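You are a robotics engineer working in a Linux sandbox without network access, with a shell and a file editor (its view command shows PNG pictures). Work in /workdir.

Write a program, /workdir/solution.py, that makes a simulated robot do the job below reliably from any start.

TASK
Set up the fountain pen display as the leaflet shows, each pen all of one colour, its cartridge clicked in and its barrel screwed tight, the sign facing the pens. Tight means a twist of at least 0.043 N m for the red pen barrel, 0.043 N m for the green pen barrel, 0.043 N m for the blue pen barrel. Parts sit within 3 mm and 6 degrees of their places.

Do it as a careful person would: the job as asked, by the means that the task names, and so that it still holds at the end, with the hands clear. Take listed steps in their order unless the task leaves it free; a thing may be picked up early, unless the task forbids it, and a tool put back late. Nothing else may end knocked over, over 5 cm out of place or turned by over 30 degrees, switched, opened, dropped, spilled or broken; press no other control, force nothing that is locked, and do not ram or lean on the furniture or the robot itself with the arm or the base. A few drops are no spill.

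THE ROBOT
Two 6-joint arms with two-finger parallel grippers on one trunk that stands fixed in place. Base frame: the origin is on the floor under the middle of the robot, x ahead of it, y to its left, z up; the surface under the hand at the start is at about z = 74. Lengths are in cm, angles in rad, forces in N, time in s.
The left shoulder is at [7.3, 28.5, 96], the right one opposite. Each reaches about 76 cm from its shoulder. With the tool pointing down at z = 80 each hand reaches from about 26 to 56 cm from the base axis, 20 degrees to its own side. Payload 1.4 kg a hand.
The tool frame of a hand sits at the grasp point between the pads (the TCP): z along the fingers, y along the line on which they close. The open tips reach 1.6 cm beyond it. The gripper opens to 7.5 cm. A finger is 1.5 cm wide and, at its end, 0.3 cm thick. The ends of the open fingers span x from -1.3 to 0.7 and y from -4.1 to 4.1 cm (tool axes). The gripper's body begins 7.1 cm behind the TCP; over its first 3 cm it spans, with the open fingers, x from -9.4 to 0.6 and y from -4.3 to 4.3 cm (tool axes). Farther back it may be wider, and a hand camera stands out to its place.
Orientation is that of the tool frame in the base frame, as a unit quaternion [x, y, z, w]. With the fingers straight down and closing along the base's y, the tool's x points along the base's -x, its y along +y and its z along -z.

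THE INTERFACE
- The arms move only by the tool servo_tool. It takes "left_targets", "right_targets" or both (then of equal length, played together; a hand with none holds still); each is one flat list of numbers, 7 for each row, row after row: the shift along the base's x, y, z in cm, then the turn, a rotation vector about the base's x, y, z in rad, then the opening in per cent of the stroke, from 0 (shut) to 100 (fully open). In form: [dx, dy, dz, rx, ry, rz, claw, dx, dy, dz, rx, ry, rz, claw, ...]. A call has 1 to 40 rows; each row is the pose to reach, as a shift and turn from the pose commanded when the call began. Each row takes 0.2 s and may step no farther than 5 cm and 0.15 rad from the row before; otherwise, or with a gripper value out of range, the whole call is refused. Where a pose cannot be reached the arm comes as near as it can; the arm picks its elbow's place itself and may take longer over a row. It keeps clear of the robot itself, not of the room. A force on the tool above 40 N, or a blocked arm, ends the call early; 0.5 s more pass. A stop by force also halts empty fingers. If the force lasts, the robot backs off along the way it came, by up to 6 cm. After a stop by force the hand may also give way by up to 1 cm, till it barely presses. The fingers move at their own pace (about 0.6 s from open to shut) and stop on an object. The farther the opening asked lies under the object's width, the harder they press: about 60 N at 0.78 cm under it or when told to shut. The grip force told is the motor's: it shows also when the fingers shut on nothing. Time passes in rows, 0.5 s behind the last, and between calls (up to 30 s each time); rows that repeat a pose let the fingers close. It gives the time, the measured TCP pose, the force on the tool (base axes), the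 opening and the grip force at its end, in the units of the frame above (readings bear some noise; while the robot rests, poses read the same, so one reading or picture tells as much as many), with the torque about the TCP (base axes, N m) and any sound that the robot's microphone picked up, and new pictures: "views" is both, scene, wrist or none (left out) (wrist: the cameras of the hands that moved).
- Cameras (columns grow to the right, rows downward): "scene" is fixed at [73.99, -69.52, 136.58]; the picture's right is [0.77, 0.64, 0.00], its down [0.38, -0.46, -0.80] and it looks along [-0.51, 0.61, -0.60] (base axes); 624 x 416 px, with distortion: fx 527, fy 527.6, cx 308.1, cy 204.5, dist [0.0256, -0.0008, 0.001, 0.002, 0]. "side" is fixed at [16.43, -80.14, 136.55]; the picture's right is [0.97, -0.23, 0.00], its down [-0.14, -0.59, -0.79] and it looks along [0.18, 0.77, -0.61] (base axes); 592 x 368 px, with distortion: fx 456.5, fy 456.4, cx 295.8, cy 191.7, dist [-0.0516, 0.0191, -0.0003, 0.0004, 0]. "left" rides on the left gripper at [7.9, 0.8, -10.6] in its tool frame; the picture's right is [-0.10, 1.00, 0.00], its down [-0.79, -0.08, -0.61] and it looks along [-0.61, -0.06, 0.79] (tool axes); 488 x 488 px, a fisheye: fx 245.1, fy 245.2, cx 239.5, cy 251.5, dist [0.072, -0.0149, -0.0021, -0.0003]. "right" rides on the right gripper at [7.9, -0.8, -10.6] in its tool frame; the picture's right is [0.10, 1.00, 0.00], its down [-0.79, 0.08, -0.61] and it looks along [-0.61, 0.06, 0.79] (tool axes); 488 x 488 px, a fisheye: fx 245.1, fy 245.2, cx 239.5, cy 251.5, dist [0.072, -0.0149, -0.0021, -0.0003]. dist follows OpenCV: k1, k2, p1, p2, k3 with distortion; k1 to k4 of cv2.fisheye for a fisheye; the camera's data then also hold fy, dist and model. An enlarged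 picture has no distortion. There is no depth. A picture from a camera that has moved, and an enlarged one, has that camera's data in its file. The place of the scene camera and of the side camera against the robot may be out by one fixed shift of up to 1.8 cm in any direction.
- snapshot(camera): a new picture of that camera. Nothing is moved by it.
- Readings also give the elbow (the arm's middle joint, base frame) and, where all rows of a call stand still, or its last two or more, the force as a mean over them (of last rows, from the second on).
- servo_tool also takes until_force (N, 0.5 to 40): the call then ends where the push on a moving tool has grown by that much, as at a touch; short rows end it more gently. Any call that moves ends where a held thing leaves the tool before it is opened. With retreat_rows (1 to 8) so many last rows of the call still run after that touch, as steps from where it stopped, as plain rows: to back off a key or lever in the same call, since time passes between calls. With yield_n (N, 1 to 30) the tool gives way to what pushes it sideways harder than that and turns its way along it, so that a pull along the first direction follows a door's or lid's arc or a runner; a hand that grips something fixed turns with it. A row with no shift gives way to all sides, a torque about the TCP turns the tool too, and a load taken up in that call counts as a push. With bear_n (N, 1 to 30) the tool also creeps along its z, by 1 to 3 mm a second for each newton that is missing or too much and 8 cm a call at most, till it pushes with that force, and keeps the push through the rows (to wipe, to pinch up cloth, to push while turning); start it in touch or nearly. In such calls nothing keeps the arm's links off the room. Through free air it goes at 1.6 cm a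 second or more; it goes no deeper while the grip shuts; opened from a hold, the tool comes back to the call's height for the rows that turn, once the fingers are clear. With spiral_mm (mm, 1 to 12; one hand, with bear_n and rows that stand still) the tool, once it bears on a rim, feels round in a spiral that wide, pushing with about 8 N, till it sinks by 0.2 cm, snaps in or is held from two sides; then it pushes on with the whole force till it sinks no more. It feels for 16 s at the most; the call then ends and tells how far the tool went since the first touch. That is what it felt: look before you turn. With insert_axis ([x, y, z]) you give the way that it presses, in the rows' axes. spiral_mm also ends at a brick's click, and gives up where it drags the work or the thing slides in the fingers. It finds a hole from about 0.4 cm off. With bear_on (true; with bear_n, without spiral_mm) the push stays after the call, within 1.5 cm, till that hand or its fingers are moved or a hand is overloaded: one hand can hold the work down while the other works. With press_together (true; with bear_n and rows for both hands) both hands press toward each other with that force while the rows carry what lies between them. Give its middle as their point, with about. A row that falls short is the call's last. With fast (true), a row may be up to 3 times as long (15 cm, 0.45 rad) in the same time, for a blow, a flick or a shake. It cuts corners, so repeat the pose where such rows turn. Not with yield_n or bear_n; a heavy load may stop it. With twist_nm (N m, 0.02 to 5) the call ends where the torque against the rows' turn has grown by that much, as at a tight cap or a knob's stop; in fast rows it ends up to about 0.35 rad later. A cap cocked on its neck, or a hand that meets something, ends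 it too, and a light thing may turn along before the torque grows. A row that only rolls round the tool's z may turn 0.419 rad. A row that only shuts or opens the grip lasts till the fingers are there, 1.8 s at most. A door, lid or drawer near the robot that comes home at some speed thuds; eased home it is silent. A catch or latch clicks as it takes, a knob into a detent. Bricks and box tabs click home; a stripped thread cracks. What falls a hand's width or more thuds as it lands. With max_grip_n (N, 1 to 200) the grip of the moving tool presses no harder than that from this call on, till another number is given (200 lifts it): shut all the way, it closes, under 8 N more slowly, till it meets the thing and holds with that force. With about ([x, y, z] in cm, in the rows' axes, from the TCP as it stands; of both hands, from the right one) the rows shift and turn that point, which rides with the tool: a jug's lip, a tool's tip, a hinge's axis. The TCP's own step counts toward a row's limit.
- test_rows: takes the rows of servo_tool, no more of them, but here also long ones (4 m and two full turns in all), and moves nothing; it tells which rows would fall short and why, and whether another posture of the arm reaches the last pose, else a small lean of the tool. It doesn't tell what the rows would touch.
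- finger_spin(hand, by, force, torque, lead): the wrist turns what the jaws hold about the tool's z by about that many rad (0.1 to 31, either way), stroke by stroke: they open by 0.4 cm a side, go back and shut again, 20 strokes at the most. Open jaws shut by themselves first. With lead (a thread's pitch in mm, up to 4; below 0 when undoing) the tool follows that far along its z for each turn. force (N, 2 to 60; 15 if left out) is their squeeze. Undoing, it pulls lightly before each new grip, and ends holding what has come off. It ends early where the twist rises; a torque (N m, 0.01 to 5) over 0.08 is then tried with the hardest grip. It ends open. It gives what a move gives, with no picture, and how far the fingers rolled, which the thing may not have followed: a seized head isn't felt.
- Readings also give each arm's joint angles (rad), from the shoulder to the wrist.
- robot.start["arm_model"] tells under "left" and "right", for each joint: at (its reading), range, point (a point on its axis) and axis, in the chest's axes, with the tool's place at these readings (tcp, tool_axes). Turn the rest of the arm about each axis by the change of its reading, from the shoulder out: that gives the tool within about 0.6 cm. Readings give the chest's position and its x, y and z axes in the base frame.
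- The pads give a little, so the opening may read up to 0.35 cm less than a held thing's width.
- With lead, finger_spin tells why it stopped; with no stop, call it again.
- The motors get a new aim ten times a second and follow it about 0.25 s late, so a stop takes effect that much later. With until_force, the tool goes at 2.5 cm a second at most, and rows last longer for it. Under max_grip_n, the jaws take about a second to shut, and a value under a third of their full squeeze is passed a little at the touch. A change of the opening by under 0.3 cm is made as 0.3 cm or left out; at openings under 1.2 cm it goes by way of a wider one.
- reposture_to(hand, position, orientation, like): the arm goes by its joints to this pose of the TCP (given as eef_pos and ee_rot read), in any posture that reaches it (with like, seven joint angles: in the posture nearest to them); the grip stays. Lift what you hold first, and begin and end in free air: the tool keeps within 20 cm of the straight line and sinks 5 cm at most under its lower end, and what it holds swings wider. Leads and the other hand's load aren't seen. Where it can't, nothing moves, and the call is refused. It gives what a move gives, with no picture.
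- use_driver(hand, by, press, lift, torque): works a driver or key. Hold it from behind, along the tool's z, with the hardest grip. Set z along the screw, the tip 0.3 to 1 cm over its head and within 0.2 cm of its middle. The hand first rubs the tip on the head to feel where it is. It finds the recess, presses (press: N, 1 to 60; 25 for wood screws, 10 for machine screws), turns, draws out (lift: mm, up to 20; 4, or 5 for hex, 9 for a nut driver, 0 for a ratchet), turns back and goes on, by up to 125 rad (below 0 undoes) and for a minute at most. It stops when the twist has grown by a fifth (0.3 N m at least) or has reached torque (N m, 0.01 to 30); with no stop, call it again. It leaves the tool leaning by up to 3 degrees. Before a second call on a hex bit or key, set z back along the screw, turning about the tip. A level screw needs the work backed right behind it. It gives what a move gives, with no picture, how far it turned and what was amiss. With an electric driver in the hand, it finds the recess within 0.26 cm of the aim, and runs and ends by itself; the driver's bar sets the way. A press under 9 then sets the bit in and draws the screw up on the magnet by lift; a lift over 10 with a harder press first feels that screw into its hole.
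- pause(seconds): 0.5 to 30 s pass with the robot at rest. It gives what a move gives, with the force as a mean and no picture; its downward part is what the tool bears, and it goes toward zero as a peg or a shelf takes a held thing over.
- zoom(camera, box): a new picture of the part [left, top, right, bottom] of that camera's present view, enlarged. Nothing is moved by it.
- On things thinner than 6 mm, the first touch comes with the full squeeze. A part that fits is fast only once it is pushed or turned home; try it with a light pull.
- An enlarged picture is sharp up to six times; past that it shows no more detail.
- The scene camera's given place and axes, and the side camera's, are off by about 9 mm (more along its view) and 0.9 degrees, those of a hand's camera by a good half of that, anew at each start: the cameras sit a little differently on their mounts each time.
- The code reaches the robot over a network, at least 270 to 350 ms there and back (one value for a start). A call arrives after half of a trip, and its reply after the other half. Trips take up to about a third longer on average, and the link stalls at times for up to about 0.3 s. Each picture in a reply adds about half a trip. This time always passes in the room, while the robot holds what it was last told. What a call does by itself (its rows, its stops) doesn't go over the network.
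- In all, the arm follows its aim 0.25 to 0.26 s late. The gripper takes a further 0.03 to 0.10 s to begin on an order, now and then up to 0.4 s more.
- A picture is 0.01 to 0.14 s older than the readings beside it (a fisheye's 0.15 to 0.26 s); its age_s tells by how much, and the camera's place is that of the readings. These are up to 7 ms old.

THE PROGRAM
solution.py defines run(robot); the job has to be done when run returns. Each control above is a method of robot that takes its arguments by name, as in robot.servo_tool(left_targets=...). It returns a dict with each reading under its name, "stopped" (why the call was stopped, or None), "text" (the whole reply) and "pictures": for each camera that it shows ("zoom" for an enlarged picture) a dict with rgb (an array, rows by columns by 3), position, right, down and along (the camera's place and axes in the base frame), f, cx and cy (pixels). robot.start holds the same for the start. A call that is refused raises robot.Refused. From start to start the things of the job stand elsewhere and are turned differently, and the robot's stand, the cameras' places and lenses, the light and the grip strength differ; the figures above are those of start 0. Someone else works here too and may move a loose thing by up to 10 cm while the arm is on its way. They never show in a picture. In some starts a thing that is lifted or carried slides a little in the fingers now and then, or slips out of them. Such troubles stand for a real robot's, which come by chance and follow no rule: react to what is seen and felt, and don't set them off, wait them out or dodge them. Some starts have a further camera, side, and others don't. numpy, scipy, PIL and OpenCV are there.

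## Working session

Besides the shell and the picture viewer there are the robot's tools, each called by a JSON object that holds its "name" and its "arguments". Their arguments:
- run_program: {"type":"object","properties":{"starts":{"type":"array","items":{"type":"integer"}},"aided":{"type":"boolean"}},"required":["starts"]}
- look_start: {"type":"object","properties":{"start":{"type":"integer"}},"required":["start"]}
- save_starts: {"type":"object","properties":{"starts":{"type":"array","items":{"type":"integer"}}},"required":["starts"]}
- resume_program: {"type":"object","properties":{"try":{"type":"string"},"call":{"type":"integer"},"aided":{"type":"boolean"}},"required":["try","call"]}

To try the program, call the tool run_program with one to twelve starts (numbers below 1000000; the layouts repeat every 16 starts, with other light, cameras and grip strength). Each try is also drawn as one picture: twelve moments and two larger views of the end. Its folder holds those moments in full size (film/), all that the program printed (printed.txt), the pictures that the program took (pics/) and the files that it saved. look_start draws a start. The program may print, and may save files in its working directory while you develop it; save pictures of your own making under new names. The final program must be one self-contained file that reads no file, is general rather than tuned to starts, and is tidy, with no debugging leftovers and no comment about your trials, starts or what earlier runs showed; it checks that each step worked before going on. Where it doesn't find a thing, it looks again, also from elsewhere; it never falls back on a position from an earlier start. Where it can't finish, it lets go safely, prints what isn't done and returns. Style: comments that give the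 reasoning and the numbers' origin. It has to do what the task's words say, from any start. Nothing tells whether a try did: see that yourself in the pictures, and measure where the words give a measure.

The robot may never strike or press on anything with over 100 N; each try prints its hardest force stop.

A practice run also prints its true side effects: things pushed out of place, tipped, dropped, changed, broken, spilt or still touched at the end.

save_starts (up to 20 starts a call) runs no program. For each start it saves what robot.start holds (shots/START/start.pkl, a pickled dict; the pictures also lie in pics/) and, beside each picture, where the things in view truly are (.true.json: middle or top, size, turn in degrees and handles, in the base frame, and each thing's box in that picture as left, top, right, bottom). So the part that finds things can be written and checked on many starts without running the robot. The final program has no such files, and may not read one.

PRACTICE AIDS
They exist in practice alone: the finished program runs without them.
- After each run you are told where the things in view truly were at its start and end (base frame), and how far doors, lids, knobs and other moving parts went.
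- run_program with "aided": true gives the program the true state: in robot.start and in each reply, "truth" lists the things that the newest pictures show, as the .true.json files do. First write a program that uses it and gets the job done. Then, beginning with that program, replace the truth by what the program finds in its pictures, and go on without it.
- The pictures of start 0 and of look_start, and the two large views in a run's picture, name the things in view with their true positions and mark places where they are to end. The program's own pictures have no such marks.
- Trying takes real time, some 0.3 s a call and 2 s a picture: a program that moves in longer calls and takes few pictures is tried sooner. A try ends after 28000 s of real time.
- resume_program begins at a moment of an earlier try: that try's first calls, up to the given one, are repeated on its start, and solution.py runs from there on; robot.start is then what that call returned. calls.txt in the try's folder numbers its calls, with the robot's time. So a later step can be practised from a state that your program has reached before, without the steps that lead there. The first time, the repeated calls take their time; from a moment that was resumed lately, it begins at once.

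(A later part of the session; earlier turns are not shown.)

```bash
cd /workdir && cat src/38_hand.py src/40_things.py
```

```text
# ----------------------------------------------------------------------------------------------
# The hand's shape, in the tool frame.
# ----------------------------------------------------------------------------------------------

STROKE = 7.5
DOWN = pose(np.diag([-1.0, 1, -1]))
FRONT, BACK, TIP = 0.62, -0.5, 1.6  # a finger's end: its x (the camera is at the front) and its z
FINGER_Z = [-5.5, -4.6, -3.3, -1.0, TIP]
FINGER_BACK = [-9.5, -9.5, -5.6, -2.9, BACK]
FINGER_THICK = [2.45, 2.25, 1.72, 0.77, 0.29]


def finger_balls():
    """Balls (x, y, z, radius) that fill the +y finger of a shut hand."""
    balls, z = [], TIP - 0.15
    while z > -5.5:
        r = np.interp(z, FINGER_Z, FINGER_THICK) / 2
        back, front = np.interp(z, FINGER_Z, FINGER_BACK) + r, FRONT - r
        balls += [(x, r, z, r) for x in np.linspace(back, front, min(6, 2 + int((front - back) / (2.2 * r))))]
        z -= 1.9 * r
    return np.array(balls)


def fill(low, high, size):
    """Balls that cover a box, about `size` apart."""
    span = np.subtract(high, low)
    count = np.ceil(span / size).astype(int)
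    cell = span / count
    return np.array([np.r_[low + cell * (np.array(k) + 0.5), 0.42 * norm(cell)] for k in np.ndindex(*count)])


FINGER = finger_balls()
# Rails, motor, camera and its stick. The radii include 0.4 cm for the doubt in the hand's lean.
BODY = np.vstack([fill((-9.5, -4.4, -9.0), (FRONT, 4.4, -5.5), 3.5), [(-4.4, 0, z, 3.2) for z in (-11, -14, -17)],
                  [(8.9, 0, -11.8, 2.3)], [(x, 0, -11.9, 1.0) for x in (-0.5, 1.5, 3.5, 5.5)]]) + (0, 0, 0, 0.4)
# Balls on the joint frames of the upper arm, the forearm and the wrist with its side motor.
LIMBS = {1: [(0, 0, z, 4.6) for z in (6, 13, 20, 26.4)],
         2: [(-0.24 * z, 0, z, 4.2) for z in (5, 10, 15, 20, 24.5)],
         3: [(-4.0, 0, 3.5, 3.8), (-4.5, 0, 7.4, 3.8)]}


def hand_balls(gap):
    finger = FINGER + (0, gap / 2, 0, 0)
    return np.vstack([finger, finger * (1, -1, 1, 1), BODY])


def hand_hulls(gap):
    """Convex pieces of the hand, as corner lists: what it hides in a picture."""
    rings = [[(x, gap / 2 + y, z) for x in (back, FRONT) for y in (0, thick)]
             for z, back, thick in zip(FINGER_Z, FINGER_BACK, FINGER_THICK)]
    fingers = [np.array(a + b) * (1, side, 1) for a, b in zip(rings, rings[1:]) for side in (-1, 1)]
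    return fingers + [box_corners((-9.5, -4.4, -9), (FRONT, 4.4, -5.5)), box_corners((-7.3, -3, -20), (-1.5, 3, -9))]


def finger_edges(gap):
    """The fingers' outline as the hand's own camera sees it: they are darker than all else."""
    parts = []
    for side in (-1, 1):
        def at(x, y, z):
            return np.array([x, side * (gap / 2 + y), z])
        outer = [at(FRONT, 0.28, 1.44), at(FRONT, 0.72, -1.0), at(FRONT, 1.9, -3.98)]
        inner = [at(0.5, 0, 1.62), at(-0.45, 0, 1.62), at(-2.64, 0, -1.24)]
        parts += [line_edge(a, b, side * EY, LIGHTER, 0.2) for a, b in zip(outer, outer[1:])]
        parts += [line_edge(a, b, -side * EY, LIGHTER, 0.25) for a, b in zip(inner, inner[1:])]
        parts.append(line_edge(at(FRONT, 0.08, TIP), at(FRONT, 0.25, TIP), EZ, LIGHTER, 0.05))
    return np.vstack(parts)


def aimed(heading, tilt):
    """Tool orientations with the fingers tilted from straight down toward a heading.

    The camera lies on the side away from the heading, so a positive tilt lowers it.
    """
    return spin(2, heading) @ spin(1, -np.asarray(tilt)) @ DOWN


def grid(*values):
    return [axis.ravel() for axis in np.meshgrid(*values, indexing="ij")]


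def placed(R, points):
    T = R.copy()
    T[..., :3, 3] = points
    return T


def from_the_top(low, tilt):
    """A tool pose that pinches the z axis from above, with the fingertips down to height `low`.

    A tilted finger meets the axis near its lowest corner, so that much of its pad lies on it.
    """
    x = (FRONT + BACK) / 2 + 0.38 * np.clip(tilt / 25, -1, 1)
    dip = max((corner - x) * math.sin(tilt * DEG) for corner in (FRONT, BACK))
    return shift(z=low + dip) @ aimed(0, tilt * DEG) @ shift(-x, 0, -TIP)


def from_the_side(z, tilt, past):
    """A tool pose that pinches the z axis at height z, with the fingertips `past` beyond it."""
    behind = (past - (FRONT - BACK) / 2 * abs(math.cos(tilt * DEG))) / abs(math.sin(tilt * DEG))
    return shift(z=z) @ aimed(0, tilt * DEG) @ shift(-(FRONT + BACK) / 2, 0, behind - TIP)


def lowest_tip(T, gap, down):
    """How far the fingertips of a hand at T reach in a direction."""
    return float((apply(T, box_corners((BACK, -gap / 2 - 0.3, TIP), (FRONT, gap / 2 + 0.3, TIP))) @ down).max())


class Grip:
    """A way to hold a thing: the tool's pose T in its frame. With a final one it can be set in place.

    The fingers may shut on it askew, from the pose `entry` with `span` between them, and turn it.
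    """

    def __init__(self, T, width, cost, final, kind=None, entry=None, span=None):
        self.T, self.width, self.cost, self.final, self.kind = T, width, cost, final, kind
        self.entry, self.span = T if entry is None else entry, span or width

    def askew(self, point, axis, angle, cost):
        """The same grip, begun with the hand turned about an axis through a point of the thing."""
        entry = shift(*point) @ spin(axis, angle * DEG) @ shift(*np.negative(point)) @ self.T
        span = self.width / math.cos(angle * DEG) + 1.4 * abs(math.tan(angle * DEG))
        return Grip(self.T, self.width, self.cost + cost, self.final, self.kind, entry, span)


def all_round(grips, count, fold):
    """Grips from `count` headings round the z axis. Those that the thing's symmetry (`fold` times
    in a turn) makes alike are of one kind."""
    return [Grip(spin(2, 2 * math.pi * k / count) @ grip.T, grip.width, grip.cost, grip.final,
                 (grip, k % max(1, count // fold))) for grip in grips for k in range(count)]


def top_grips(low, width, cost=0.0):
    """A tilt of about 15 degrees keeps the hand under its wrist, where it is stiffest."""
    return [Grip(from_the_top(low, tilt), width, cost + ((tilt - 15) / 35) ** 2, True)
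            for tilt in (-15, 0, 10, 20, 30, 38, 45, 52, 59)]


def table_grips(places, radius, width):
    """Grips on a rod that lies with its x pointing down, with the fingertips on the table.

    To reach far or keep off a wall, the hand may lean along the rod and across it, and may come
    askew: the rod then swivels into line as the fingers shut.
    """
    grips = []
    for (z, cost), way, lean, across in itertools.product(
            places, (-1, 1), (0, -12, 12, -25, 25, -35, 35, -45, 45, -55, 55), (0, -12, 12, -24, 24, -33, 33)):
        T = spin(2, (across + 90 - 90 * way) * DEG) @ from_the_side(z, way * (90 + lean), 0.6 * radius)
        grip = Grip(shift(x=radius - lowest_tip(T, width, EX)) @ T, width,
                    cost + (lean / 40) ** 2 + (across / 17) ** 2, False)
        grips += [grip.askew((0, 0, z), 0, angle, (angle / 24) ** 2) for angle in (0, -15, 15, -28, 28, -40, 40)]
    return grips


# ----------------------------------------------------------------------------------------------
# The things. Their sizes are measured off enlarged pictures. Each has its z up when it stands
# as it should, the boxes that it fills, its outline, and the patches by which it is searched for.
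# ----------------------------------------------------------------------------------------------

TABLE = 74.0
COLOURS = ("red", "green", "blue")
HERE = np.eye(4)


class Thing:
    plane = 0.0      # height over the table at which its patches show
    patches = []     # (shade, weight, (x from, x to, y from, y to)) in a view from above
    grain = 0.5      # cm for a pixel of that view
    yaws = np.arange(0, 180, 7.5) * DEG  # how the patches may be turned there
    turns = (0, math.pi)                 # and the thing against them
    reach = 1.8      # cm by which its outline may then be off
    marks = []       # (point, shades): where it must show one of these
    sure = 0.7       # the share of its outline that must fit when it is searched for
    loose = True

    def __init__(self, name):
        self.name, self.node, self.parent, self.known = name, None, None, False

    def pose(self):
        return self.node.value if self.parent is None else self.parent.pose() @ self.node.value

    def nodes(self):
        return [self.node] + ([] if self.parent is None else self.parent.nodes())

    def placed_boxes(self):
        T = self.pose()
        return [(T @ local, low, high) for local, low, high in self.boxes]

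    def corners(self):
        return np.vstack([apply(T, box_corners(low, high)) for T, low, high in self.placed_boxes()])

    def middle(self):
        return self.corners().mean(axis=0)

    def outline(self, eye):
        return self.edges

    def resting(self, x, y, yaw):
        """Its pose on the table, when its patches lie at this place."""
        return upright(x, y, TABLE - self.boxes[0][1][2], yaw)

    def settled(self, T):
        """The pose on the table that is nearest to T."""
        return self.resting(T[0, 3], T[1, 3], yaw_of(T))

    def doubt(self, T, shift_cm, yaw):
        """The covariance of its pose while it rests on the table."""
        return variances(shift_cm, shift_cm, 0.02, 0.0015, 0.0015, yaw)

    def play(self, size):
        """The covariance of a shift by about `size` cm, such as it can make where it is."""
        if self.parent is None:
            return self.doubt(self.pose(), size, size / 8) - self.doubt(self.pose(), 0, 0)
        return variances(*[size] * 3, *[size / 6] * 3)


def spot(shade, half_x, half_y, rim):
    """Patches for a rectangle of one shade, with other shades around it."""
    ratio = half_x * half_y / ((half_x + rim) * (half_y + rim) - half_x * half_y)
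    return [(shade, 1 + 0.6 * ratio, (-half_x, half_x, -half_y, half_y)),
            (shade, -0.6 * (1 + ratio), (-half_x - rim, half_x + rim, -half_y - rim, half_y + rim))]


class Stand(Thing):
    """Its frame lies in the middle of its top; the pens stand toward -y."""

    SOCKETS = {"red": (-9.2, -2.0), "green": (-3.4, -2.0), "blue": (2.4, -2.0)}
    SLOT, RECESS = (-3.4, 3.6), (8.85, -1.2)
    boxes = [(HERE, (-12.5, -5, -4), (12.5, 5, 0))]
    plane, patches = 2.5, spot("wood", 12.5, 5, 2.5)
    edges = np.vstack(
        [polygon_edge(rectangle(0, 0, 0, 12.5, 5), ANY, 0.6, 0.6),
         polygon_edge(rectangle(*SLOT, 0, 7.05, 0.23), LIGHTER, 0.6),
         polygon_edge(rectangle(*RECESS, 0, 2.05, 2.05), ANY, 0.4, 0.6)]
        + [polygon_edge(hexagon(x, y, 0, 1.3), LIGHTER, 0.18) for x, y in SOCKETS.values()]
        + [circle_edge((x, y - 2, 0.01), 0.5, unit(to_wood), 12, 0.5) for (x, y), to_wood
           in zip(SOCKETS.values(), [(-0.3, 0.6, 0.1), (0.9, 0.1, 0.1), (0.75, 0.45, -0.5)])])


class NibHolder(Thing):
    """The block that the sign starts in, leaning back in its slot."""

    SIGN = shift(0, 3.5, -1.0) @ spin(0, -3 * DEG)
    boxes = [(HERE, (-8.5, -6, -3.8), (8.5, 6, 0))]
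    plane, patches, loose = 3.0, spot("white", 8.5, 6, 2.5), False
    marks = [((x, y, 0), ("white",)) for x in (-7, -2.6, 2.6, 7) for y in (-4.5, 0)]
    edges = np.vstack([circle_edge((x, -3, 0), 0.75, LIGHTER, 20, 1.5) for x in (-5.2, 0, 5.2)])

    def outline(self, eye):
        return np.vstack([self.edges, box_edges(eye, *self.boxes[0][1:], 0.5, 0.3)])


class BarrelHolder(Thing):
    """A plate with holes for the cartridges (toward -y) and pegs for the barrels."""

    PLACES = (-5.2, 0.0, 5.2)
    boxes = [(HERE, (-8.5, -6, -2.0), (8.5, 6, 0))]
    plane, patches, loose = 1.8, spot("white", 8.5, 6, 2.5), False
    marks = [((x, 3, z), COLOURS) for x in PLACES for z in (0.7, 1.8, 3)]

    def outline(self, eye):
        plate = box_edges(eye, *self.boxes[0][1:], 0.4, 0.3)
        if self.known:
            return plate
        # While it is searched for, its barrels tell it from the other block.
        return np.vstack([plate] + [flanks(eye - (x, 3, 0), (0.3, 0.77), (5.5, 0.77), ANY, 0.4, 0.6)
                                    + np.r_[x, 3, np.zeros(11)] for x in self.PLACES])


class Leaflet(Thing):
    """A board on an easel, only ever in the way. Its frame lies in its lower edge."""

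    BOARD = spin(0, -28 * DEG)
    boxes = [(BOARD, (-21, 0, 0), (21, 0.6, 29.7)), (HERE, (-21, 0, 0), (21, 19.3, 0.5))]
    patches = [("table", 1.0, (-20, 20, -1.6, 0)), ("table", -1.0, (-20, 20, 0, 2.4))]
    yaws, turns, loose, sure = np.arange(-135, -44, 3) * DEG, (0,), False, 0.4
    edges = polygon_edge(apply(BOARD, [(-21, 0, 0.2), (21, 0, 0.2), (21, 0, 29.7), (-21, 0, 29.7)]), ANY, 1.0)

    def resting(self, x, y, yaw):
        return upright(x, y, TABLE, yaw)


class Part(Thing):
    """A thing that has to be set in a place: `seat`, in the frame of the thing `base`.

    It is free above its seat from the height `clear` on, and a close fit below `entry`.
    """

    fold = 1        # how many times in a turn about its z it looks the same
    squeeze = 25    # N
    flats = (None, 0, 0)  # the width across its flat sides, the first one's direction, their spacing
    close_fit = 0.0  # the height on it at which the close fit begins
    base = seat = None

    def seats(self):
        return self.base.pose() @ self.seat @ spin(2, 2 * math.pi * np.arange(self.fold) / self.fold)

    def lies(self):
        return False

    def grip_frame(self):
        """The pose that its grips are counted from."""
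        return self.pose()

    def pick_grips(self):
        return self.grips

    def face(self, direction, width):
        """The way across it, near this direction of its frame, in which the pads come to lie."""
        angle = math.atan2(direction[1], direction[0])
        if width == self.flats[0]:
            angle -= wrap(angle - self.flats[1], self.flats[2])
        return np.array([math.cos(angle), math.sin(angle), 0])

    def roll_doubt(self, width):
        return variances(0, 0, 0, 0, 0, 0.01 if width == self.flats[0] else 0.05)


class Rod(Part):
    """A slim part of one colour, with its frame at its lower end."""

    grain, yaws, reach = 0.25, np.arange(0, 180, 15) * DEG, 0.5
    fold = 24

    def __init__(self, colour):
        super().__init__(f"{colour} {self.kind}")
        self.colour, self.leaving = colour, LEAVING[colour]
        self.patches = spot(colour, (self.dyed[1] - self.dyed[0]) / 2, 0.85 * self.radius, 0.7)
        self.plane = 1.3 * self.radius
        self.marks = [((0, 0, z), (colour,)) for z in np.interp([0.15, 0.3, 0.45, 0.6], [0, 1], self.dyed)]

    def resting(self, x, y, yaw):
        return upright(x, y, TABLE + self.radius, yaw) @ spin(1, math.pi / 2) @ shift(z=-np.mean(self.dyed))

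    def settled(self, T):
        middle = apply(T, np.mean(self.dyed) * EZ)
        return pose(swing(T[:3, 2], unit(T[:3, 2] * (1, 1, 0))) @ T[:3, :3],
                    (middle[0], middle[1], TABLE + self.radius)) @ shift(z=-np.mean(self.dyed))

    def doubt(self, T, shift_cm, yaw):
        level = turned_spread(T.T, variances(shift_cm, shift_cm, 0.06, 0.015, 0.015, yaw))
        return level + variances(0, 0, 0, 0, 0, 0.3)

    def lies(self):
        return self.parent is None

    def grip_frame(self):
        """Lying, it is gripped from above however it has rolled."""
        T = self.pose()
        return T @ spin(2, math.atan2(-T[2, 1], -T[2, 0])) if self.lies() else T

    def pick_grips(self):
        return self.lying_grips if self.lies() else self.grips


def post(radius, low, high):
    return HERE, (-radius, -radius, low), (radius, radius, high)


class Nib(Rod):
    """From its point up: nib and feed, the coloured hexagon, a steel collar, the threaded spigot."""

    kind, radius, length, dyed = "nib unit", 0.73, 5.8, (1.86, 4.6)
    FLATS, RIM, COLLAR, SPIGOT = 1.26, 0.775, 4.9, 0.555
    boxes = [post(0.35, 0, 1.86), post(0.64, 1.86, 4.6), post(RIM, 4.6, COLLAR), post(SPIGOT, COLLAR, length)]
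    fold, flats, squeeze = 6, (FLATS, 0, 60 * DEG), 45
    clear, entry, close_fit = 3.06, 1.2, 1.86
    grips = all_round(top_grips(COLLAR + 0.12, 2 * SPIGOT), 24, fold)
    lying_grips = table_grips([(2.7, 0), (3.5, 0.6)], radius, FLATS)

    def outline(self, eye):
        low, high = self.dyed
        ridges = hexagon(0, 0, 0, self.FLATS)
        facing = (ridges + np.roll(ridges, -1, axis=0)) / 2
        shown = facing @ eye > (self.FLATS / 2) ** 2
        parts = [flanks(eye, (self.COLLAR, self.SPIGOT), (self.length, self.SPIGOT), ANY, 0.15, 0.7),
                 flanks(eye, (high, self.RIM), (self.COLLAR, self.RIM), ANY, 0.1, 0.5),
                 near_arc(eye, self.COLLAR, self.RIM, EZ, ANY, 0.4),
                 near_arc(eye, self.length, self.SPIGOT, EZ, ANY, 0.5),
                 near_arc(eye, high, self.RIM if eye[2] > high else 0.66, EZ, self.leaving)]
        for k, (ridge, after) in enumerate(zip(ridges, np.roll(ridges, -1, axis=0))):
            ends = ridge + (low + 0.2) * EZ, ridge + (high - 0.3) * EZ
            if shown[k] != shown[k - 1]:
                parts.append(line_edge(*ends, ridge, self.leaving, 0.13))
            elif shown[k]:
                parts.append(line_edge(*ends, ridge, ANY, 0.25, 0.25))
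            # The hexagon ends in a short chamfer. Seen from the point, its colour ends at the far side.
            if shown[k] == (eye[2] > low - 0.1 * norm(eye)):
                parts.append(line_edge(0.9 * ridge + low * EZ, 0.9 * after + low * EZ, -EZ, self.leaving, 0.15))
        if eye[2] > self.length + 0.3 * math.hypot(eye[0], eye[1]):
            parts.append(circle_edge((0, 0, self.length), 0.37, LIGHTER, 16))
        return np.vstack(parts)


class Tube(Rod):
    """A round part: coloured, with a pale band."""

    def outline(self, eye):
        r, (below, above) = self.radius, self.band
        parts = [flanks(eye, low, high, self.leaving, self.length / 28) for low, high in self.sides]
        parts += [near_arc(eye, below, r, EZ, self.leaving), near_arc(eye, above, r, -EZ, self.leaving)]
        for way, (z, radius) in ((-1, self.sides[0][0]), (1, self.sides[-1][1])):
            facing = way * (eye[2] - z) > 0
            parts.append(near_arc(-eye if facing else eye, z, radius, way * EZ, self.leaving, 0.7))
        return np.vstack(parts)


class Cartridge(Tube):
    kind, radius, length, dyed, band = "cartridge", 0.35, 3.8, (0, 3.8), (2.8, 3.1)
    sides = [((0.0, 0.35), (2.8, 0.35)), ((3.1, 0.35), (3.8, 0.3))]
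    boxes = [post(radius, 0, length)]
    in_holder = (-3, -1)
    clear = entry = 1.2
    seat = shift(z=Nib.length - entry)
    grips = all_round(top_grips(2.1, 2 * radius), 24, 24)
    lying_grips = table_grips([(0.7, 0)], radius, 2 * radius)


class Barrel(Tube):
    kind, radius, length, dyed, band = "barrel", 0.775, 8.4, (0, 8.4), (5.8, 6.1)
    sides = [((0.0, radius), (5.8, radius)), ((6.1, radius), (6.6, radius)), ((6.6, radius), (8.4, 0.42))]
    boxes = [post(radius, 0, length)]
    in_holder = (3, 0)
    seat, entry = shift(z=Nib.COLLAR), Nib.length - Nib.COLLAR
    clear = entry + Cartridge.length - Cartridge.entry
    grips = all_round(top_grips(4.4, 2 * radius), 24, 24)
    lying_grips = table_grips([(2.4, 0), (1.2, 0.5)], radius, 2 * radius)


class Sign(Part):
    """Its frame lies in its lower edge; the print faces -y."""

    LOW, HIGH = (-7, -0.2, 0), (7, 0.2, 7.5)
    boxes = [(HERE, LOW, HIGH)]
    flats = (0.4, math.pi / 2, math.pi)
    clear = entry = 1.0
    seat = shift(*Stand.SLOT, -entry)
    grips = all_round([Grip(shift(x=x) @ grip.T, 0.4, grip.cost + (x / 6) ** 2, True)
                       for x in (-5.5, -3, 0, 3, 5.5) for grip in top_grips(5.3, 0.4)]
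                      + [Grip(shift(x=-5.4) @ from_the_top(5, tilt), 0.4, 3, True) for tilt in (68, 78, 90, -30)], 2, 1)

    def pick_grips(self):
        """Out of easy reach it is pinched askew, and comes into line as it leaves the slot."""
        return self.grips + [grip.askew(apply(grip.T, (0, 0, 0.9)), 0, angle, 1 + (angle / 14) ** 2)
                             for grip in self.grips for angle in (-10, 10, -17, 17, -24, 24)]

    def outline(self, eye):
        return box_edges(eye, self.LOW, self.HIGH, 0.35)


class Bottle(Part):
    """Its frame lies in the middle of its base."""

    SHOULDER, CAP, TOP = 3.8, 1.3, 5.6
    boxes = [post(2, 0, SHOULDER), post(CAP, SHOULDER, TOP)]
    plane, grain, reach = 2.5, 0.4, 0.9
    yaws, turns = (0,), np.arange(0, 90, 22.5) * DEG
    patches = [("table", -1.0, (-2, 2, -2, 2)), ("table", 0.9, (-5.5, 5.5, -5.5, 5.5)), ("dark", 0.5, (-2, 2, -2, 2))]
    marks = [(corner, ("dark", "white", "blue")) for corner in rectangle(0, 0, SHOULDER, 1.3, 1.3)]
    fold, flats, sure = 4, (4.0, 0, math.pi / 2), 0.55
    clear = entry = 1.2
    seat = shift(*Stand.RECESS, -entry)
    grips = all_round(top_grips(1.8, 4.0), 4, fold) + all_round(top_grips(SHOULDER + 0.3, 2 * CAP, 0.7), 24, fold)

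    def outline(self, eye):
        labels = [polygon_edge(apply(turned, [(-1.5, -2, 1.1), (1.5, -2, 1.1), (1.5, -2, 2.8), (-1.5, -2, 2.8)]),
                               -LIGHTER, 0.25) for turned in spin(2, np.arange(4) * math.pi / 2) if eye @ turned[:3, 1] < -4]
        return np.vstack(labels + [box_edges(eye, (-1.95, -1.95, 0), (1.95, 1.95, self.SHOULDER), 0.4, 0.5) * np.r_[np.ones(12), 0.4],
                                   circle_edge((0, 0, self.TOP), self.CAP, ANY, 20, 0.6),
                                   flanks(eye, (self.SHOULDER + 0.3, self.CAP), (self.TOP, self.CAP), ANY, 0.3, 0.4)])
```

```bash
cd /workdir && cat src/50_arm.py src/60_world.py
```

```text
# ----------------------------------------------------------------------------------------------
# An arm: moving it exactly in spite of soft joints, and knowing where its hand truly is.
# ----------------------------------------------------------------------------------------------


class Trouble(Exception):
    """A step did not go as planned; the job looks again and tries anew."""


class Arm:
    # Measured on the joints: stiffness (N m / rad), the lag by sliding friction, and the play
    # between motor and link (rad).
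    STIFFNESS = np.array([80, 80, 80, 10, 10, 10.0])
    FRICTION = np.array([4, 8, 5, 5, 6, 5]) * 1e-3
    PLAY = np.array([3, 0.5, 2.5, 2.5, 2, 0.5]) * 1e-3
    # What the readings miss beyond a fixed offset drifts with the posture, by about this much.
    DRIFT = np.array([2, 3, 3, 4, 3, 3]) * 1e-3

    def __init__(self, robot, side, belief):
        self.robot, self.name, self.belief = robot, side, belief
        self.chain = Chain(robot.start, side)
        self.lens = View(robot.start["pictures"][side])
        self.q = (np.array(robot.start["arm_model"][side]["at"])[Chain.JOINTS] - self.chain.zero) * self.chain.sign
        self.told_mount = inv(self.chain.fk(self.q)) @ self.lens.told
        self.offset = belief.add(np.zeros(6), variances(*[3.5 * DEG] * 6))
        self.drift = belief.add(np.zeros(6), variances(*self.DRIFT))
        self.mount = belief.add(self.told_mount, variances(0.4, 0.4, 0.4, 0.007, 0.007, 0.007))
        self.aim, self.sag, self.heading, self.slack = self.q.copy(), np.zeros(6), np.zeros(6), np.zeros(6)
        self.gap = self.opening = STROKE
        self.held, self.reply, self.target = None, robot.start, self.q

    # Where it is.

    def error(self):
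        return self.offset.value + self.drift.value

    def angles(self):
        return self.q + self.slack + self.error()

    def pose(self):
        return self.chain.fk(self.angles())

    def camera(self):
        return self.pose() @ self.mount.value

    def nodes(self):
        return [self.offset, self.drift]

    def camera_nodes(self):
        return self.nodes() + [self.mount]

    def solve(self, T):
        """The links' true angles for tool poses, and the room left to the motors' limits."""
        return self.chain.ik(T, self.error())

    def balls(self, angles, gap, load=None):
        """The centres and radii of the balls that fill the hand with its load, then the limbs."""
        frames = self.chain.frames(angles)
        groups = [(frames[6], hand_balls(gap) if load is None else np.vstack([load, hand_balls(gap)]))]
        groups += [(frames[k], np.array(LIMBS[k])) for k in (3, 2, 1)]
        return (np.concatenate([apply(T, b[:, :3]) for T, b in groups], axis=-2),
                np.concatenate([b[:, 3] for _, b in groups]))

    def hulls(self):
        centres, radii = self.balls(self.angles(), self.gap)
        cube = box_corners((-0.8,) * 3, (0.8,) * 3)
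        count = 5 + sum(map(len, LIMBS.values()))
        return ([apply(self.pose(), corners) for corners in hand_hulls(self.gap)],
                [c + r * cube for c, r in zip(centres[-count:], radii[-count:])])

    def read(self, reply):
        """The joint readings are noisy but the tool's place is not, so that place corrects them."""
        q = (np.array(reply[self.name + "_joint angles"])[Chain.JOINTS] - self.chain.zero) * self.chain.sign
        place = self.chain.fk(q)[:3, 3]
        J = self.chain.jacobian(q, place)[:3]
        self.q = q + J.T @ np.linalg.solve(J @ J.T + 25 * np.eye(3), reply[self.name + "_eef_pos"] - place)
        self.gap, self.reply = reply[self.name + "_finger_gap"], reply

    def note_picture(self, view):
        self.q = self.chain.ik(view.told @ inv(self.told_mount))[0]

    # Moving it.

    def rows(self, aims):
        start, rows = self.chain.fk(self.aim), []
        for T in self.chain.fk(aims):
            rows += [*(T[:3, 3] - start[:3, 3]), *rotvec(T[:3, :3] @ start[:3, :3].T), 100 * self.opening / STROKE]
        return {self.name + "_targets": [float(v) for v in rows]}

    def send(self, aims, **options):
        """Play the motors' aims, one a row."""
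        for first in range(0, len(aims), 40):
            chunk, before = np.array(aims[first:first + 40]), self.q
            self.read(self.robot.servo_tool(**self.rows(chunk), **options))
            self.aim = chunk[-1]
            self.age(np.abs(self.q - before).max())
            if self.reply["stopped"] or "short by" in self.reply["text"]:
                self.aim = self.q + self.sag
                raise Trouble(f"the {self.name} arm did not get there: {self.reply['stopped'] or 'no room'}")

    def age(self, moved):
        keep = math.exp(-moved / 0.8 - (0.02 if moved > 0.003 else 0.001))
        self.drift.value = self.drift.value * keep
        self.belief.loosen(self.drift, variances(*self.DRIFT) * (1 - keep ** 2), keep)
        if self.held is not None:
            self.belief.loosen(self.held.node, variances(0.005, 0.002, 0.005, 0.0005, 0.001, 0.0005))

    def follow(self, path, push=0.0, free=True):
        """Take the links along a path of true angles, one point a row.

        Each motor is aimed ahead by its friction and play. `push` is a further aim (for each row
        or for all) that makes the hand press. Only a free move tells how the arm sags.
        """
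        last, aims = self.angles(), []
        push = np.broadcast_to(push, (len(path), 6))
        for angles, extra in zip(path, push):
            step = angles - last
            self.heading = np.where(np.abs(step) > 4e-4, np.sign(step), self.heading)
            self.slack = np.where(np.abs(step) > 4e-4, -self.heading * self.PLAY, self.slack)
            aims.append(angles - self.error() - self.slack + self.heading * self.FRICTION + self.sag + extra)
            last = angles
        travelled = np.abs(np.diff(np.vstack([self.angles(), path]), axis=0)).sum(axis=0)
        self.target = last
        self.send(self.spaced(aims))
        if free:
            self.sag += np.where(travelled > 0.012, 0.7 * np.clip(last - self.angles(), -0.03, 0.03), 0)

    def spaced(self, aims):
        """Put in rows wherever a step would pass the servo's limit of 5 cm and 0.15 rad."""
        out = [self.aim]
        for aim in aims:
            step, last = np.abs(gap_between(self.chain.fk(out[-1]), self.chain.fk(aim))), out[-1]
            n = 1 + int(max(norm(step[:3]) / 4.2, norm(step[3:]) / 0.125))
            out += [last + (aim - last) * k / n for k in range(1, n + 1)]
        return out[1:]

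    def sweep(self, a, b):
        """A path by the joints that starts and ends gently, so that the servo cuts no corner."""
        length = np.linalg.norm(np.diff(self.chain.fk(np.linspace(a, b, 8))[:, :3, 3], axis=0), axis=1).sum()
        n = 2 + int(max(length / 2.8, np.abs(b - a).max() / 0.1))
        part = np.arange(1, n + 1) / n
        return a + np.outer(0.5 * part + 0.25 * (1 - np.cos(math.pi * part)), b - a)

    def line(self, goal, start=None, step=0.6):
        """A straight path of the tool, `step` cm a row."""
        start = self.pose() if start is None else start
        way = gap_between(start, goal)
        n = 1 + int(max(norm(way[:3]), 12 * norm(way[3:])) / step)
        path, room = self.solve(np.array([nudge(start, way * k / n) for k in range(1, n + 1)]))
        if room.min() < -0.05:
            raise Trouble(f"the {self.name} arm cannot reach along its way")
        return path

    def move(self, goal, step=0.6, free=True):
        self.follow(self.line(goal, step=step), free=free)

    def come_down(self, goal, back, free=True):
        """Arrive at a pose from `back` (a shift) before it, with every joint sliding as it stops.

        A joint that has stuck jumps by some millimetres at the hand when it breaks loose, but
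        one that slides stops within half a millimetre of where it did before. So a joint that
        would hardly move on the way in is first drawn back a little.
        """
        start = shift(*back) @ goal
        path = self.line(goal, start, 0.4)
        first = self.solve(start)[0]
        way = path[-1] - first
        swerve = np.where(way < -0.003, 1, -1) * np.maximum(0.014 - np.abs(way), 0)
        fade = np.clip(1 - np.arange(1, len(path) + 1) / max(1, len(path) - 1), 0, 1)
        lead = self.line(start, step=0.9)
        lead[-1] += swerve
        self.follow(np.vstack([lead, lead[-1:], path + np.outer(fade, swerve)]), free=free)

    def bend_for(self, force, point, angles=None):
        """The further aim with which the springy joints press with a force at a point."""
        J = self.chain.jacobian(self.angles() if angles is None else angles, point)
        return J[:3].T @ force / 100 / self.STIFFNESS

    def press(self, forces, point):
        """Stay at the last target and push down at a point, with one force for each row."""
        self.follow(np.tile(self.target, (len(forces), 1)), np.outer(forces, self.bend_for(-EZ, point, self.target)), False)

    def grip(self, opening, force=200):
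        self.opening = float(np.clip(opening, 0, STROKE))
        self.send([self.aim] * (2 if opening > 0 else 4), max_grip_n=force)

    def can_reach(self, poses):
        """Whether the robot's own guard lets the tool through these poses."""
        aims = self.solve(np.array(poses))[0] - self.error() + self.sag
        return "fall short" not in self.robot.test_rows(**self.rows(aims))["text"]


# ----------------------------------------------------------------------------------------------
# The world as the robot believes it to be, and looking at it.
# ----------------------------------------------------------------------------------------------


class FixedCamera:
    def __init__(self, robot, name, belief):
        self.name, self.lens = name, View(robot.start["pictures"][name])
        self.mount = belief.add(self.lens.told, variances(1.2, 1.2, 1.7, 0.014, 0.014, 0.014))

    def camera(self):
        return self.mount.value

    def camera_nodes(self):
        return [self.mount]


class World:
    AREA = (14, 84, -62, 62)  # the part of the table that the arms can get at: x and y, from and to

    def __init__(self, robot):
        self.robot, self.belief = robot, Belief()
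        self.arms = [Arm(robot, side, self.belief) for side in ("left", "right")]
        self.fixed = [FixedCamera(robot, name, self.belief) for name in ("scene", "side")
                      if name in robot.start["pictures"]]
        self.stand, self.leaflet = Stand("stand"), Leaflet("leaflet")
        self.nib_holder, self.barrel_holder = NibHolder("nib holder"), BarrelHolder("barrel holder")
        self.sign, self.bottle = Sign("sign"), Bottle("bottle")
        self.nibs, self.cartridges, self.barrels = ({c: kind(c) for c in COLOURS} for kind in (Nib, Cartridge, Barrel))
        self.things = [self.stand, self.nib_holder, self.barrel_holder, self.leaflet, self.sign, self.bottle,
                       *self.nibs.values(), *self.cartridges.values(), *self.barrels.values()]
        for thing in self.things:
            thing.node = self.belief.add(HERE, np.eye(6))
        self.sign.base = self.bottle.base = self.stand
        for colour, nib in self.nibs.items():
            nib.base, nib.seat = self.stand, shift(*Stand.SOCKETS[colour], -Nib.clear)
            self.cartridges[colour].base = self.barrels[colour].base = nib
        self.table_colour = {}
        for eye in self.arms + self.fixed:
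            self.prepare(eye, eye.lens)
            self.table_colour[eye] = self.sample_table(eye, eye.lens)

    def other(self, arm):
        return self.arms[1 - self.arms.index(arm)]

    def known(self, but=()):
        return [thing for thing in self.things if thing.known and thing not in but]

    def put(self, thing, parent, T, spread):
        """Take a thing to be at T in its parent's frame, whatever was believed before."""
        thing.parent, thing.known = parent, True
        self.belief.reset(thing.node, T, spread)

    def attach(self, thing, parent):
        """From now on a thing moves with this parent (None for the table)."""
        if parent is None:
            self.belief.restate(thing.node, thing.pose, thing.nodes())
        else:
            self.belief.restate(thing.node, lambda: inv(parent.pose()) @ thing.pose(), thing.nodes() + parent.nodes())
        thing.parent = parent

    def sample_table(self, eye, view):
        """The table's colour in a camera: the median of what is greenish where the table must be."""
        grid = np.array([(x, y, TABLE) for x in range(30, 64, 2) for y in range(-44, 45, 2)])
        uv = view.pixels(apply(inv(eye.camera()), grid))
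        rgb = view.sample(uv[view.shows(uv)])
        greenish = rgb[(rgb[:, 1] > 1.12 * rgb[:, 0]) & (rgb[:, 1] > rgb[:, 2])]
        return np.median(greenish if len(greenish) > 20 else rgb, axis=0)

    def prepare(self, eye, view):
        """Mark what the robot hides in a picture."""
        into = inv(eye.camera())
        for arm in self.arms:
            hand, limbs = arm.hulls()
            doubt = math.sqrt(np.trace(self.belief.predict(
                lambda: inv(eye.camera()) @ arm.pose(), eye.camera_nodes() + arm.nodes())[1][:3, :3]))
            view.hide([apply(into, corners) for corners in hand], 0.05 + min(doubt, 1.0))
            if arm is not eye:
                view.hide([apply(into, corners) for corners in limbs], min(doubt, 1.0))

    def picture(self, eye, points=None, margin=1.0):
        """A new picture, enlarged to show these points if any are given."""
        if points is None:
            view = View(self.robot.snapshot(camera=eye.name)["pictures"][eye.name])
        else:
            P, size = apply(inv(eye.camera()), points), eye.lens.size
            uv = np.clip(eye.lens.pixels(P), 0, size)
            span = np.ptp(uv, axis=0) + 2 * margin * eye.lens.f / np.linalg.norm(P, axis=1).mean()
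            half = size * np.clip((span / size).max(), 1 / 6, 0.7) / 2
            middle = np.clip((uv.min(axis=0) + uv.max(axis=0)) / 2, half, size - half)
            box = [int(v) for v in np.r_[middle - half, middle + half]]
            view = View(self.robot.zoom(camera=eye.name, box=box)["pictures"]["zoom"])
        if eye in self.arms:
            eye.note_picture(view)
        self.prepare(eye, view)
        return view

    def cover(self, thing, T):
        """A test of which points of a thing at T the other things hide."""
        boxes = [(inv(T) @ B, low, high) for other in self.known([thing]) for B, low, high in other.placed_boxes()
                 if other is not thing.parent or isinstance(thing, (Rod, Sign, Bottle))]
        return (lambda points, eye: Boxes(boxes).hide(points, eye, 0.04)) if boxes else None

    def fit(self, eye, view, thing, guess=None, extra=0.0, reach_cm=None):
        """Fit a thing where it is expected, with `extra` doubt in case it has moved."""
        T, spread = self.belief.predict(lambda: inv(eye.camera()) @ thing.pose(), eye.camera_nodes() + thing.nodes())
        return fit_outline(view, thing.outline, T, spread + Belief.FLOOR + extra, guess, reach_cm,
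                           self.cover(thing, thing.pose()))

    def learn(self, eye, thing, fit):
        self.belief.update(lambda: inv(eye.camera()) @ thing.pose(), eye.camera_nodes() + thing.nodes(), fit)

    def observe(self, eye, view, thing, least=0.6):
        """Learn from a picture where a thing is. True if it is seen, False if it should show and
        does not, None if too little of it could show."""
        fit = self.fit(eye, view, thing)
        if fit.seen < 14:
            return None
        if fit.agree < 0.8 and thing.loose:
            play = thing.play(0.5)
            wider = self.fit(eye, view, thing, extra=play)
            if wider.seen >= 14 and wider.agree > max(fit.agree + 0.12, least + 0.08):
                self.belief.loosen(thing.node, play)
                fit = wider
        if fit.agree < least:
            return False
        self.learn(eye, thing, fit)
        return True

    def doubt_between(self, a, b, point=(0, 0, 0)):
        """The covariance of a's pose against b, at a point of a."""
        return self.belief.predict(lambda: inv(b.pose()) @ a.pose() @ shift(*point), a.nodes() + b.nodes())[1]

    def see_fingers(self, arm, view):
        """The fingers in the hand's own picture tell how its camera is mounted."""
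        def read():
            return inv(arm.mount.value)
        T, spread = self.belief.predict(read, [arm.mount])
        hidden, view.hidden = view.hidden, np.zeros_like(view.hidden)
        edges = finger_edges(arm.gap)
        fit = fit_outline(view, lambda eye: edges, T, spread + Belief.FLOOR)
        view.hidden = hidden
        if fit.agree > 0.6:
            self.belief.update(read, [arm.mount], fit)
        return fit

    def from_above(self, eye, view, height, grain):
        """A grid over the table at some height, and the shade that the picture shows at each point."""
        x0, x1, y0, y1 = self.AREA
        x, y = np.meshgrid(np.arange(x0, x1, grain), np.arange(y0, y1, grain))
        uv = view.pixels(apply(inv(eye.camera()), np.stack([x, y, np.full(x.shape, TABLE + height)], -1)))
        return x, y, view.shades(uv, self.table_colour[eye])

    def candidates(self, eye, view, thing, count):
        """The likeliest places and turns of a thing on the table, from its patches."""
        hidden, view.hidden = view.hidden, view.hidden.copy()
        view.hide([apply(inv(eye.camera()) @ T, box_corners(low, high)) for other in self.known([thing])
                   for T, low, high in other.placed_boxes()], 0.1)
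        x, y, shades = self.from_above(eye, view, thing.plane, thing.grain)
        view.hidden = hidden
        # The table top is convex: what lies outside the hull of its colour is floor and room.
        green = cv2.erode((shades == SHADES.index("table")).astype(np.uint8), np.ones((5, 5)))
        _, labels, stats, _ = cv2.connectedComponentsWithStats(green)
        if len(stats) < 2:
            return []
        large = 1 + np.flatnonzero(stats[1:, 4] > 0.08 * stats[1:, 4].max())
        top = cv2.fillConvexPoly(np.zeros_like(green), cv2.convexHull(cv2.findNonZero(
            np.isin(labels, large).astype(np.uint8))), 1)
        unseen = (shades == SHADES.index("unseen")) | (cv2.dilate(top, np.ones((5, 5))) == 0)
        layers = {shade: np.where(unseen, 0.7 if shade == "table" else 0.2, shades == SHADES.index(shade))
                  .astype(np.float32) for shade, _, _ in thing.patches}
        size = math.ceil(1.2 * np.abs([area for _, _, area in thing.patches]).max() / thing.grain) + 3
        u, v = np.meshgrid(*[np.arange(-size, size + 1) * thing.grain] * 2)
        best, best_yaw = np.full(x.shape, -9, np.float32), np.zeros(x.shape)
        for yaw in thing.yaws:
            a, b = u * math.cos(yaw) + v * math.sin(yaw), v * math.cos(yaw) - u * math.sin(yaw)
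            kernels = dict.fromkeys(layers, 0.0)
            for shade, weight, (a0, a1, b0, b1) in thing.patches:
                inside = (a >= a0) & (a <= a1) & (b >= b0) & (b <= b1)
                kernels[shade] = kernels[shade] + weight * inside / inside.sum()
            score = sum(cv2.filter2D(layers[shade], -1, kernel.astype(np.float32)) for shade, kernel in kernels.items())
            best_yaw[score > best] = yaw
            best = np.maximum(best, score)
        found = []
        while len(found) < count and best.max() > 0.33:
            k = np.unravel_index(best.argmax(), best.shape)
            found.append((x[k], y[k], best_yaw[k], float(best[k])))
            best[np.hypot(x - x[k], y - y[k]) < 0.45 * size * thing.grain] = -9
        return found

    def marked(self, eye, view, thing, T):
        """The share of a thing's visible marks that have their shade, when it is at T in the camera's frame."""
        if not thing.marks:
            return 1.0
        shades = view.shades(view.pixels(apply(T, [point for point, _ in thing.marks])), self.table_colour[eye])
        hits = [SHADES[k] in allowed for k, (_, allowed) in zip(shades, thing.marks) if SHADES[k] != "unseen"]
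        return float(np.mean(hits)) if hits else 0.0

    def search(self, eye, view, thing, least):
        """Look for a thing anywhere on the table. Its best fit, or None."""
        camera = self.belief.predict(eye.camera, eye.camera_nodes())[1]
        into, places, best = inv(eye.camera()), self.candidates(eye, view, thing, 3), Fit(HERE)
        # The patches place a thing only roughly, so the fit starts from several sides of that.
        for k in range(7):
            aside = (0, 0) if k == 0 else thing.reach * np.array([math.cos(2.1 * k + k // 4), math.sin(2.1 * k + k // 4)])
            for (x, y, yaw, score), turned in itertools.product(places, thing.turns):
                if k and score < 0.6 * places[0][3]:
                    continue
                T = thing.resting(x + aside[0], y + aside[1], yaw + turned)
                carry = np.kron(np.eye(2), (into @ T)[:3, :3].T)
                carry[:3, 3:] = carry[:3, :3] @ np.cross((into @ T)[:3, 3], np.eye(3))
                spread = thing.doubt(T, 2.0, 0.2) + carry @ camera @ carry.T + Belief.FLOOR
                fit = fit_outline(view, thing.outline, into @ T, spread, None, thing.reach, self.cover(thing, T))
                if fit.agree > least and fit.score > best.score and self.marked(eye, view, thing, fit.T) >= 0.5:
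                    best = fit
            if best.agree > 0.9:
                break
        return best if best.count > 20 else None

    def locate(self, eye, view, thing, least=0.6, anew=True):
        """Search for a thing and take it to be where it is found; without `anew`, only if that
        fits what is believed."""
        fit = self.search(eye, view, thing, least)
        if fit is None:
            return False
        read, nodes = lambda: inv(eye.camera()) @ thing.pose(), eye.camera_nodes() + thing.nodes()
        if not thing.known or thing.parent is not None or self.belief.surprise(read, nodes, fit) > 6:
            if not anew:
                return False
            T = thing.settled(eye.camera() @ fit.T)
            self.put(thing, None, T, thing.doubt(T, 10, 0.5))
        self.learn(eye, thing, fit)
        return True
```

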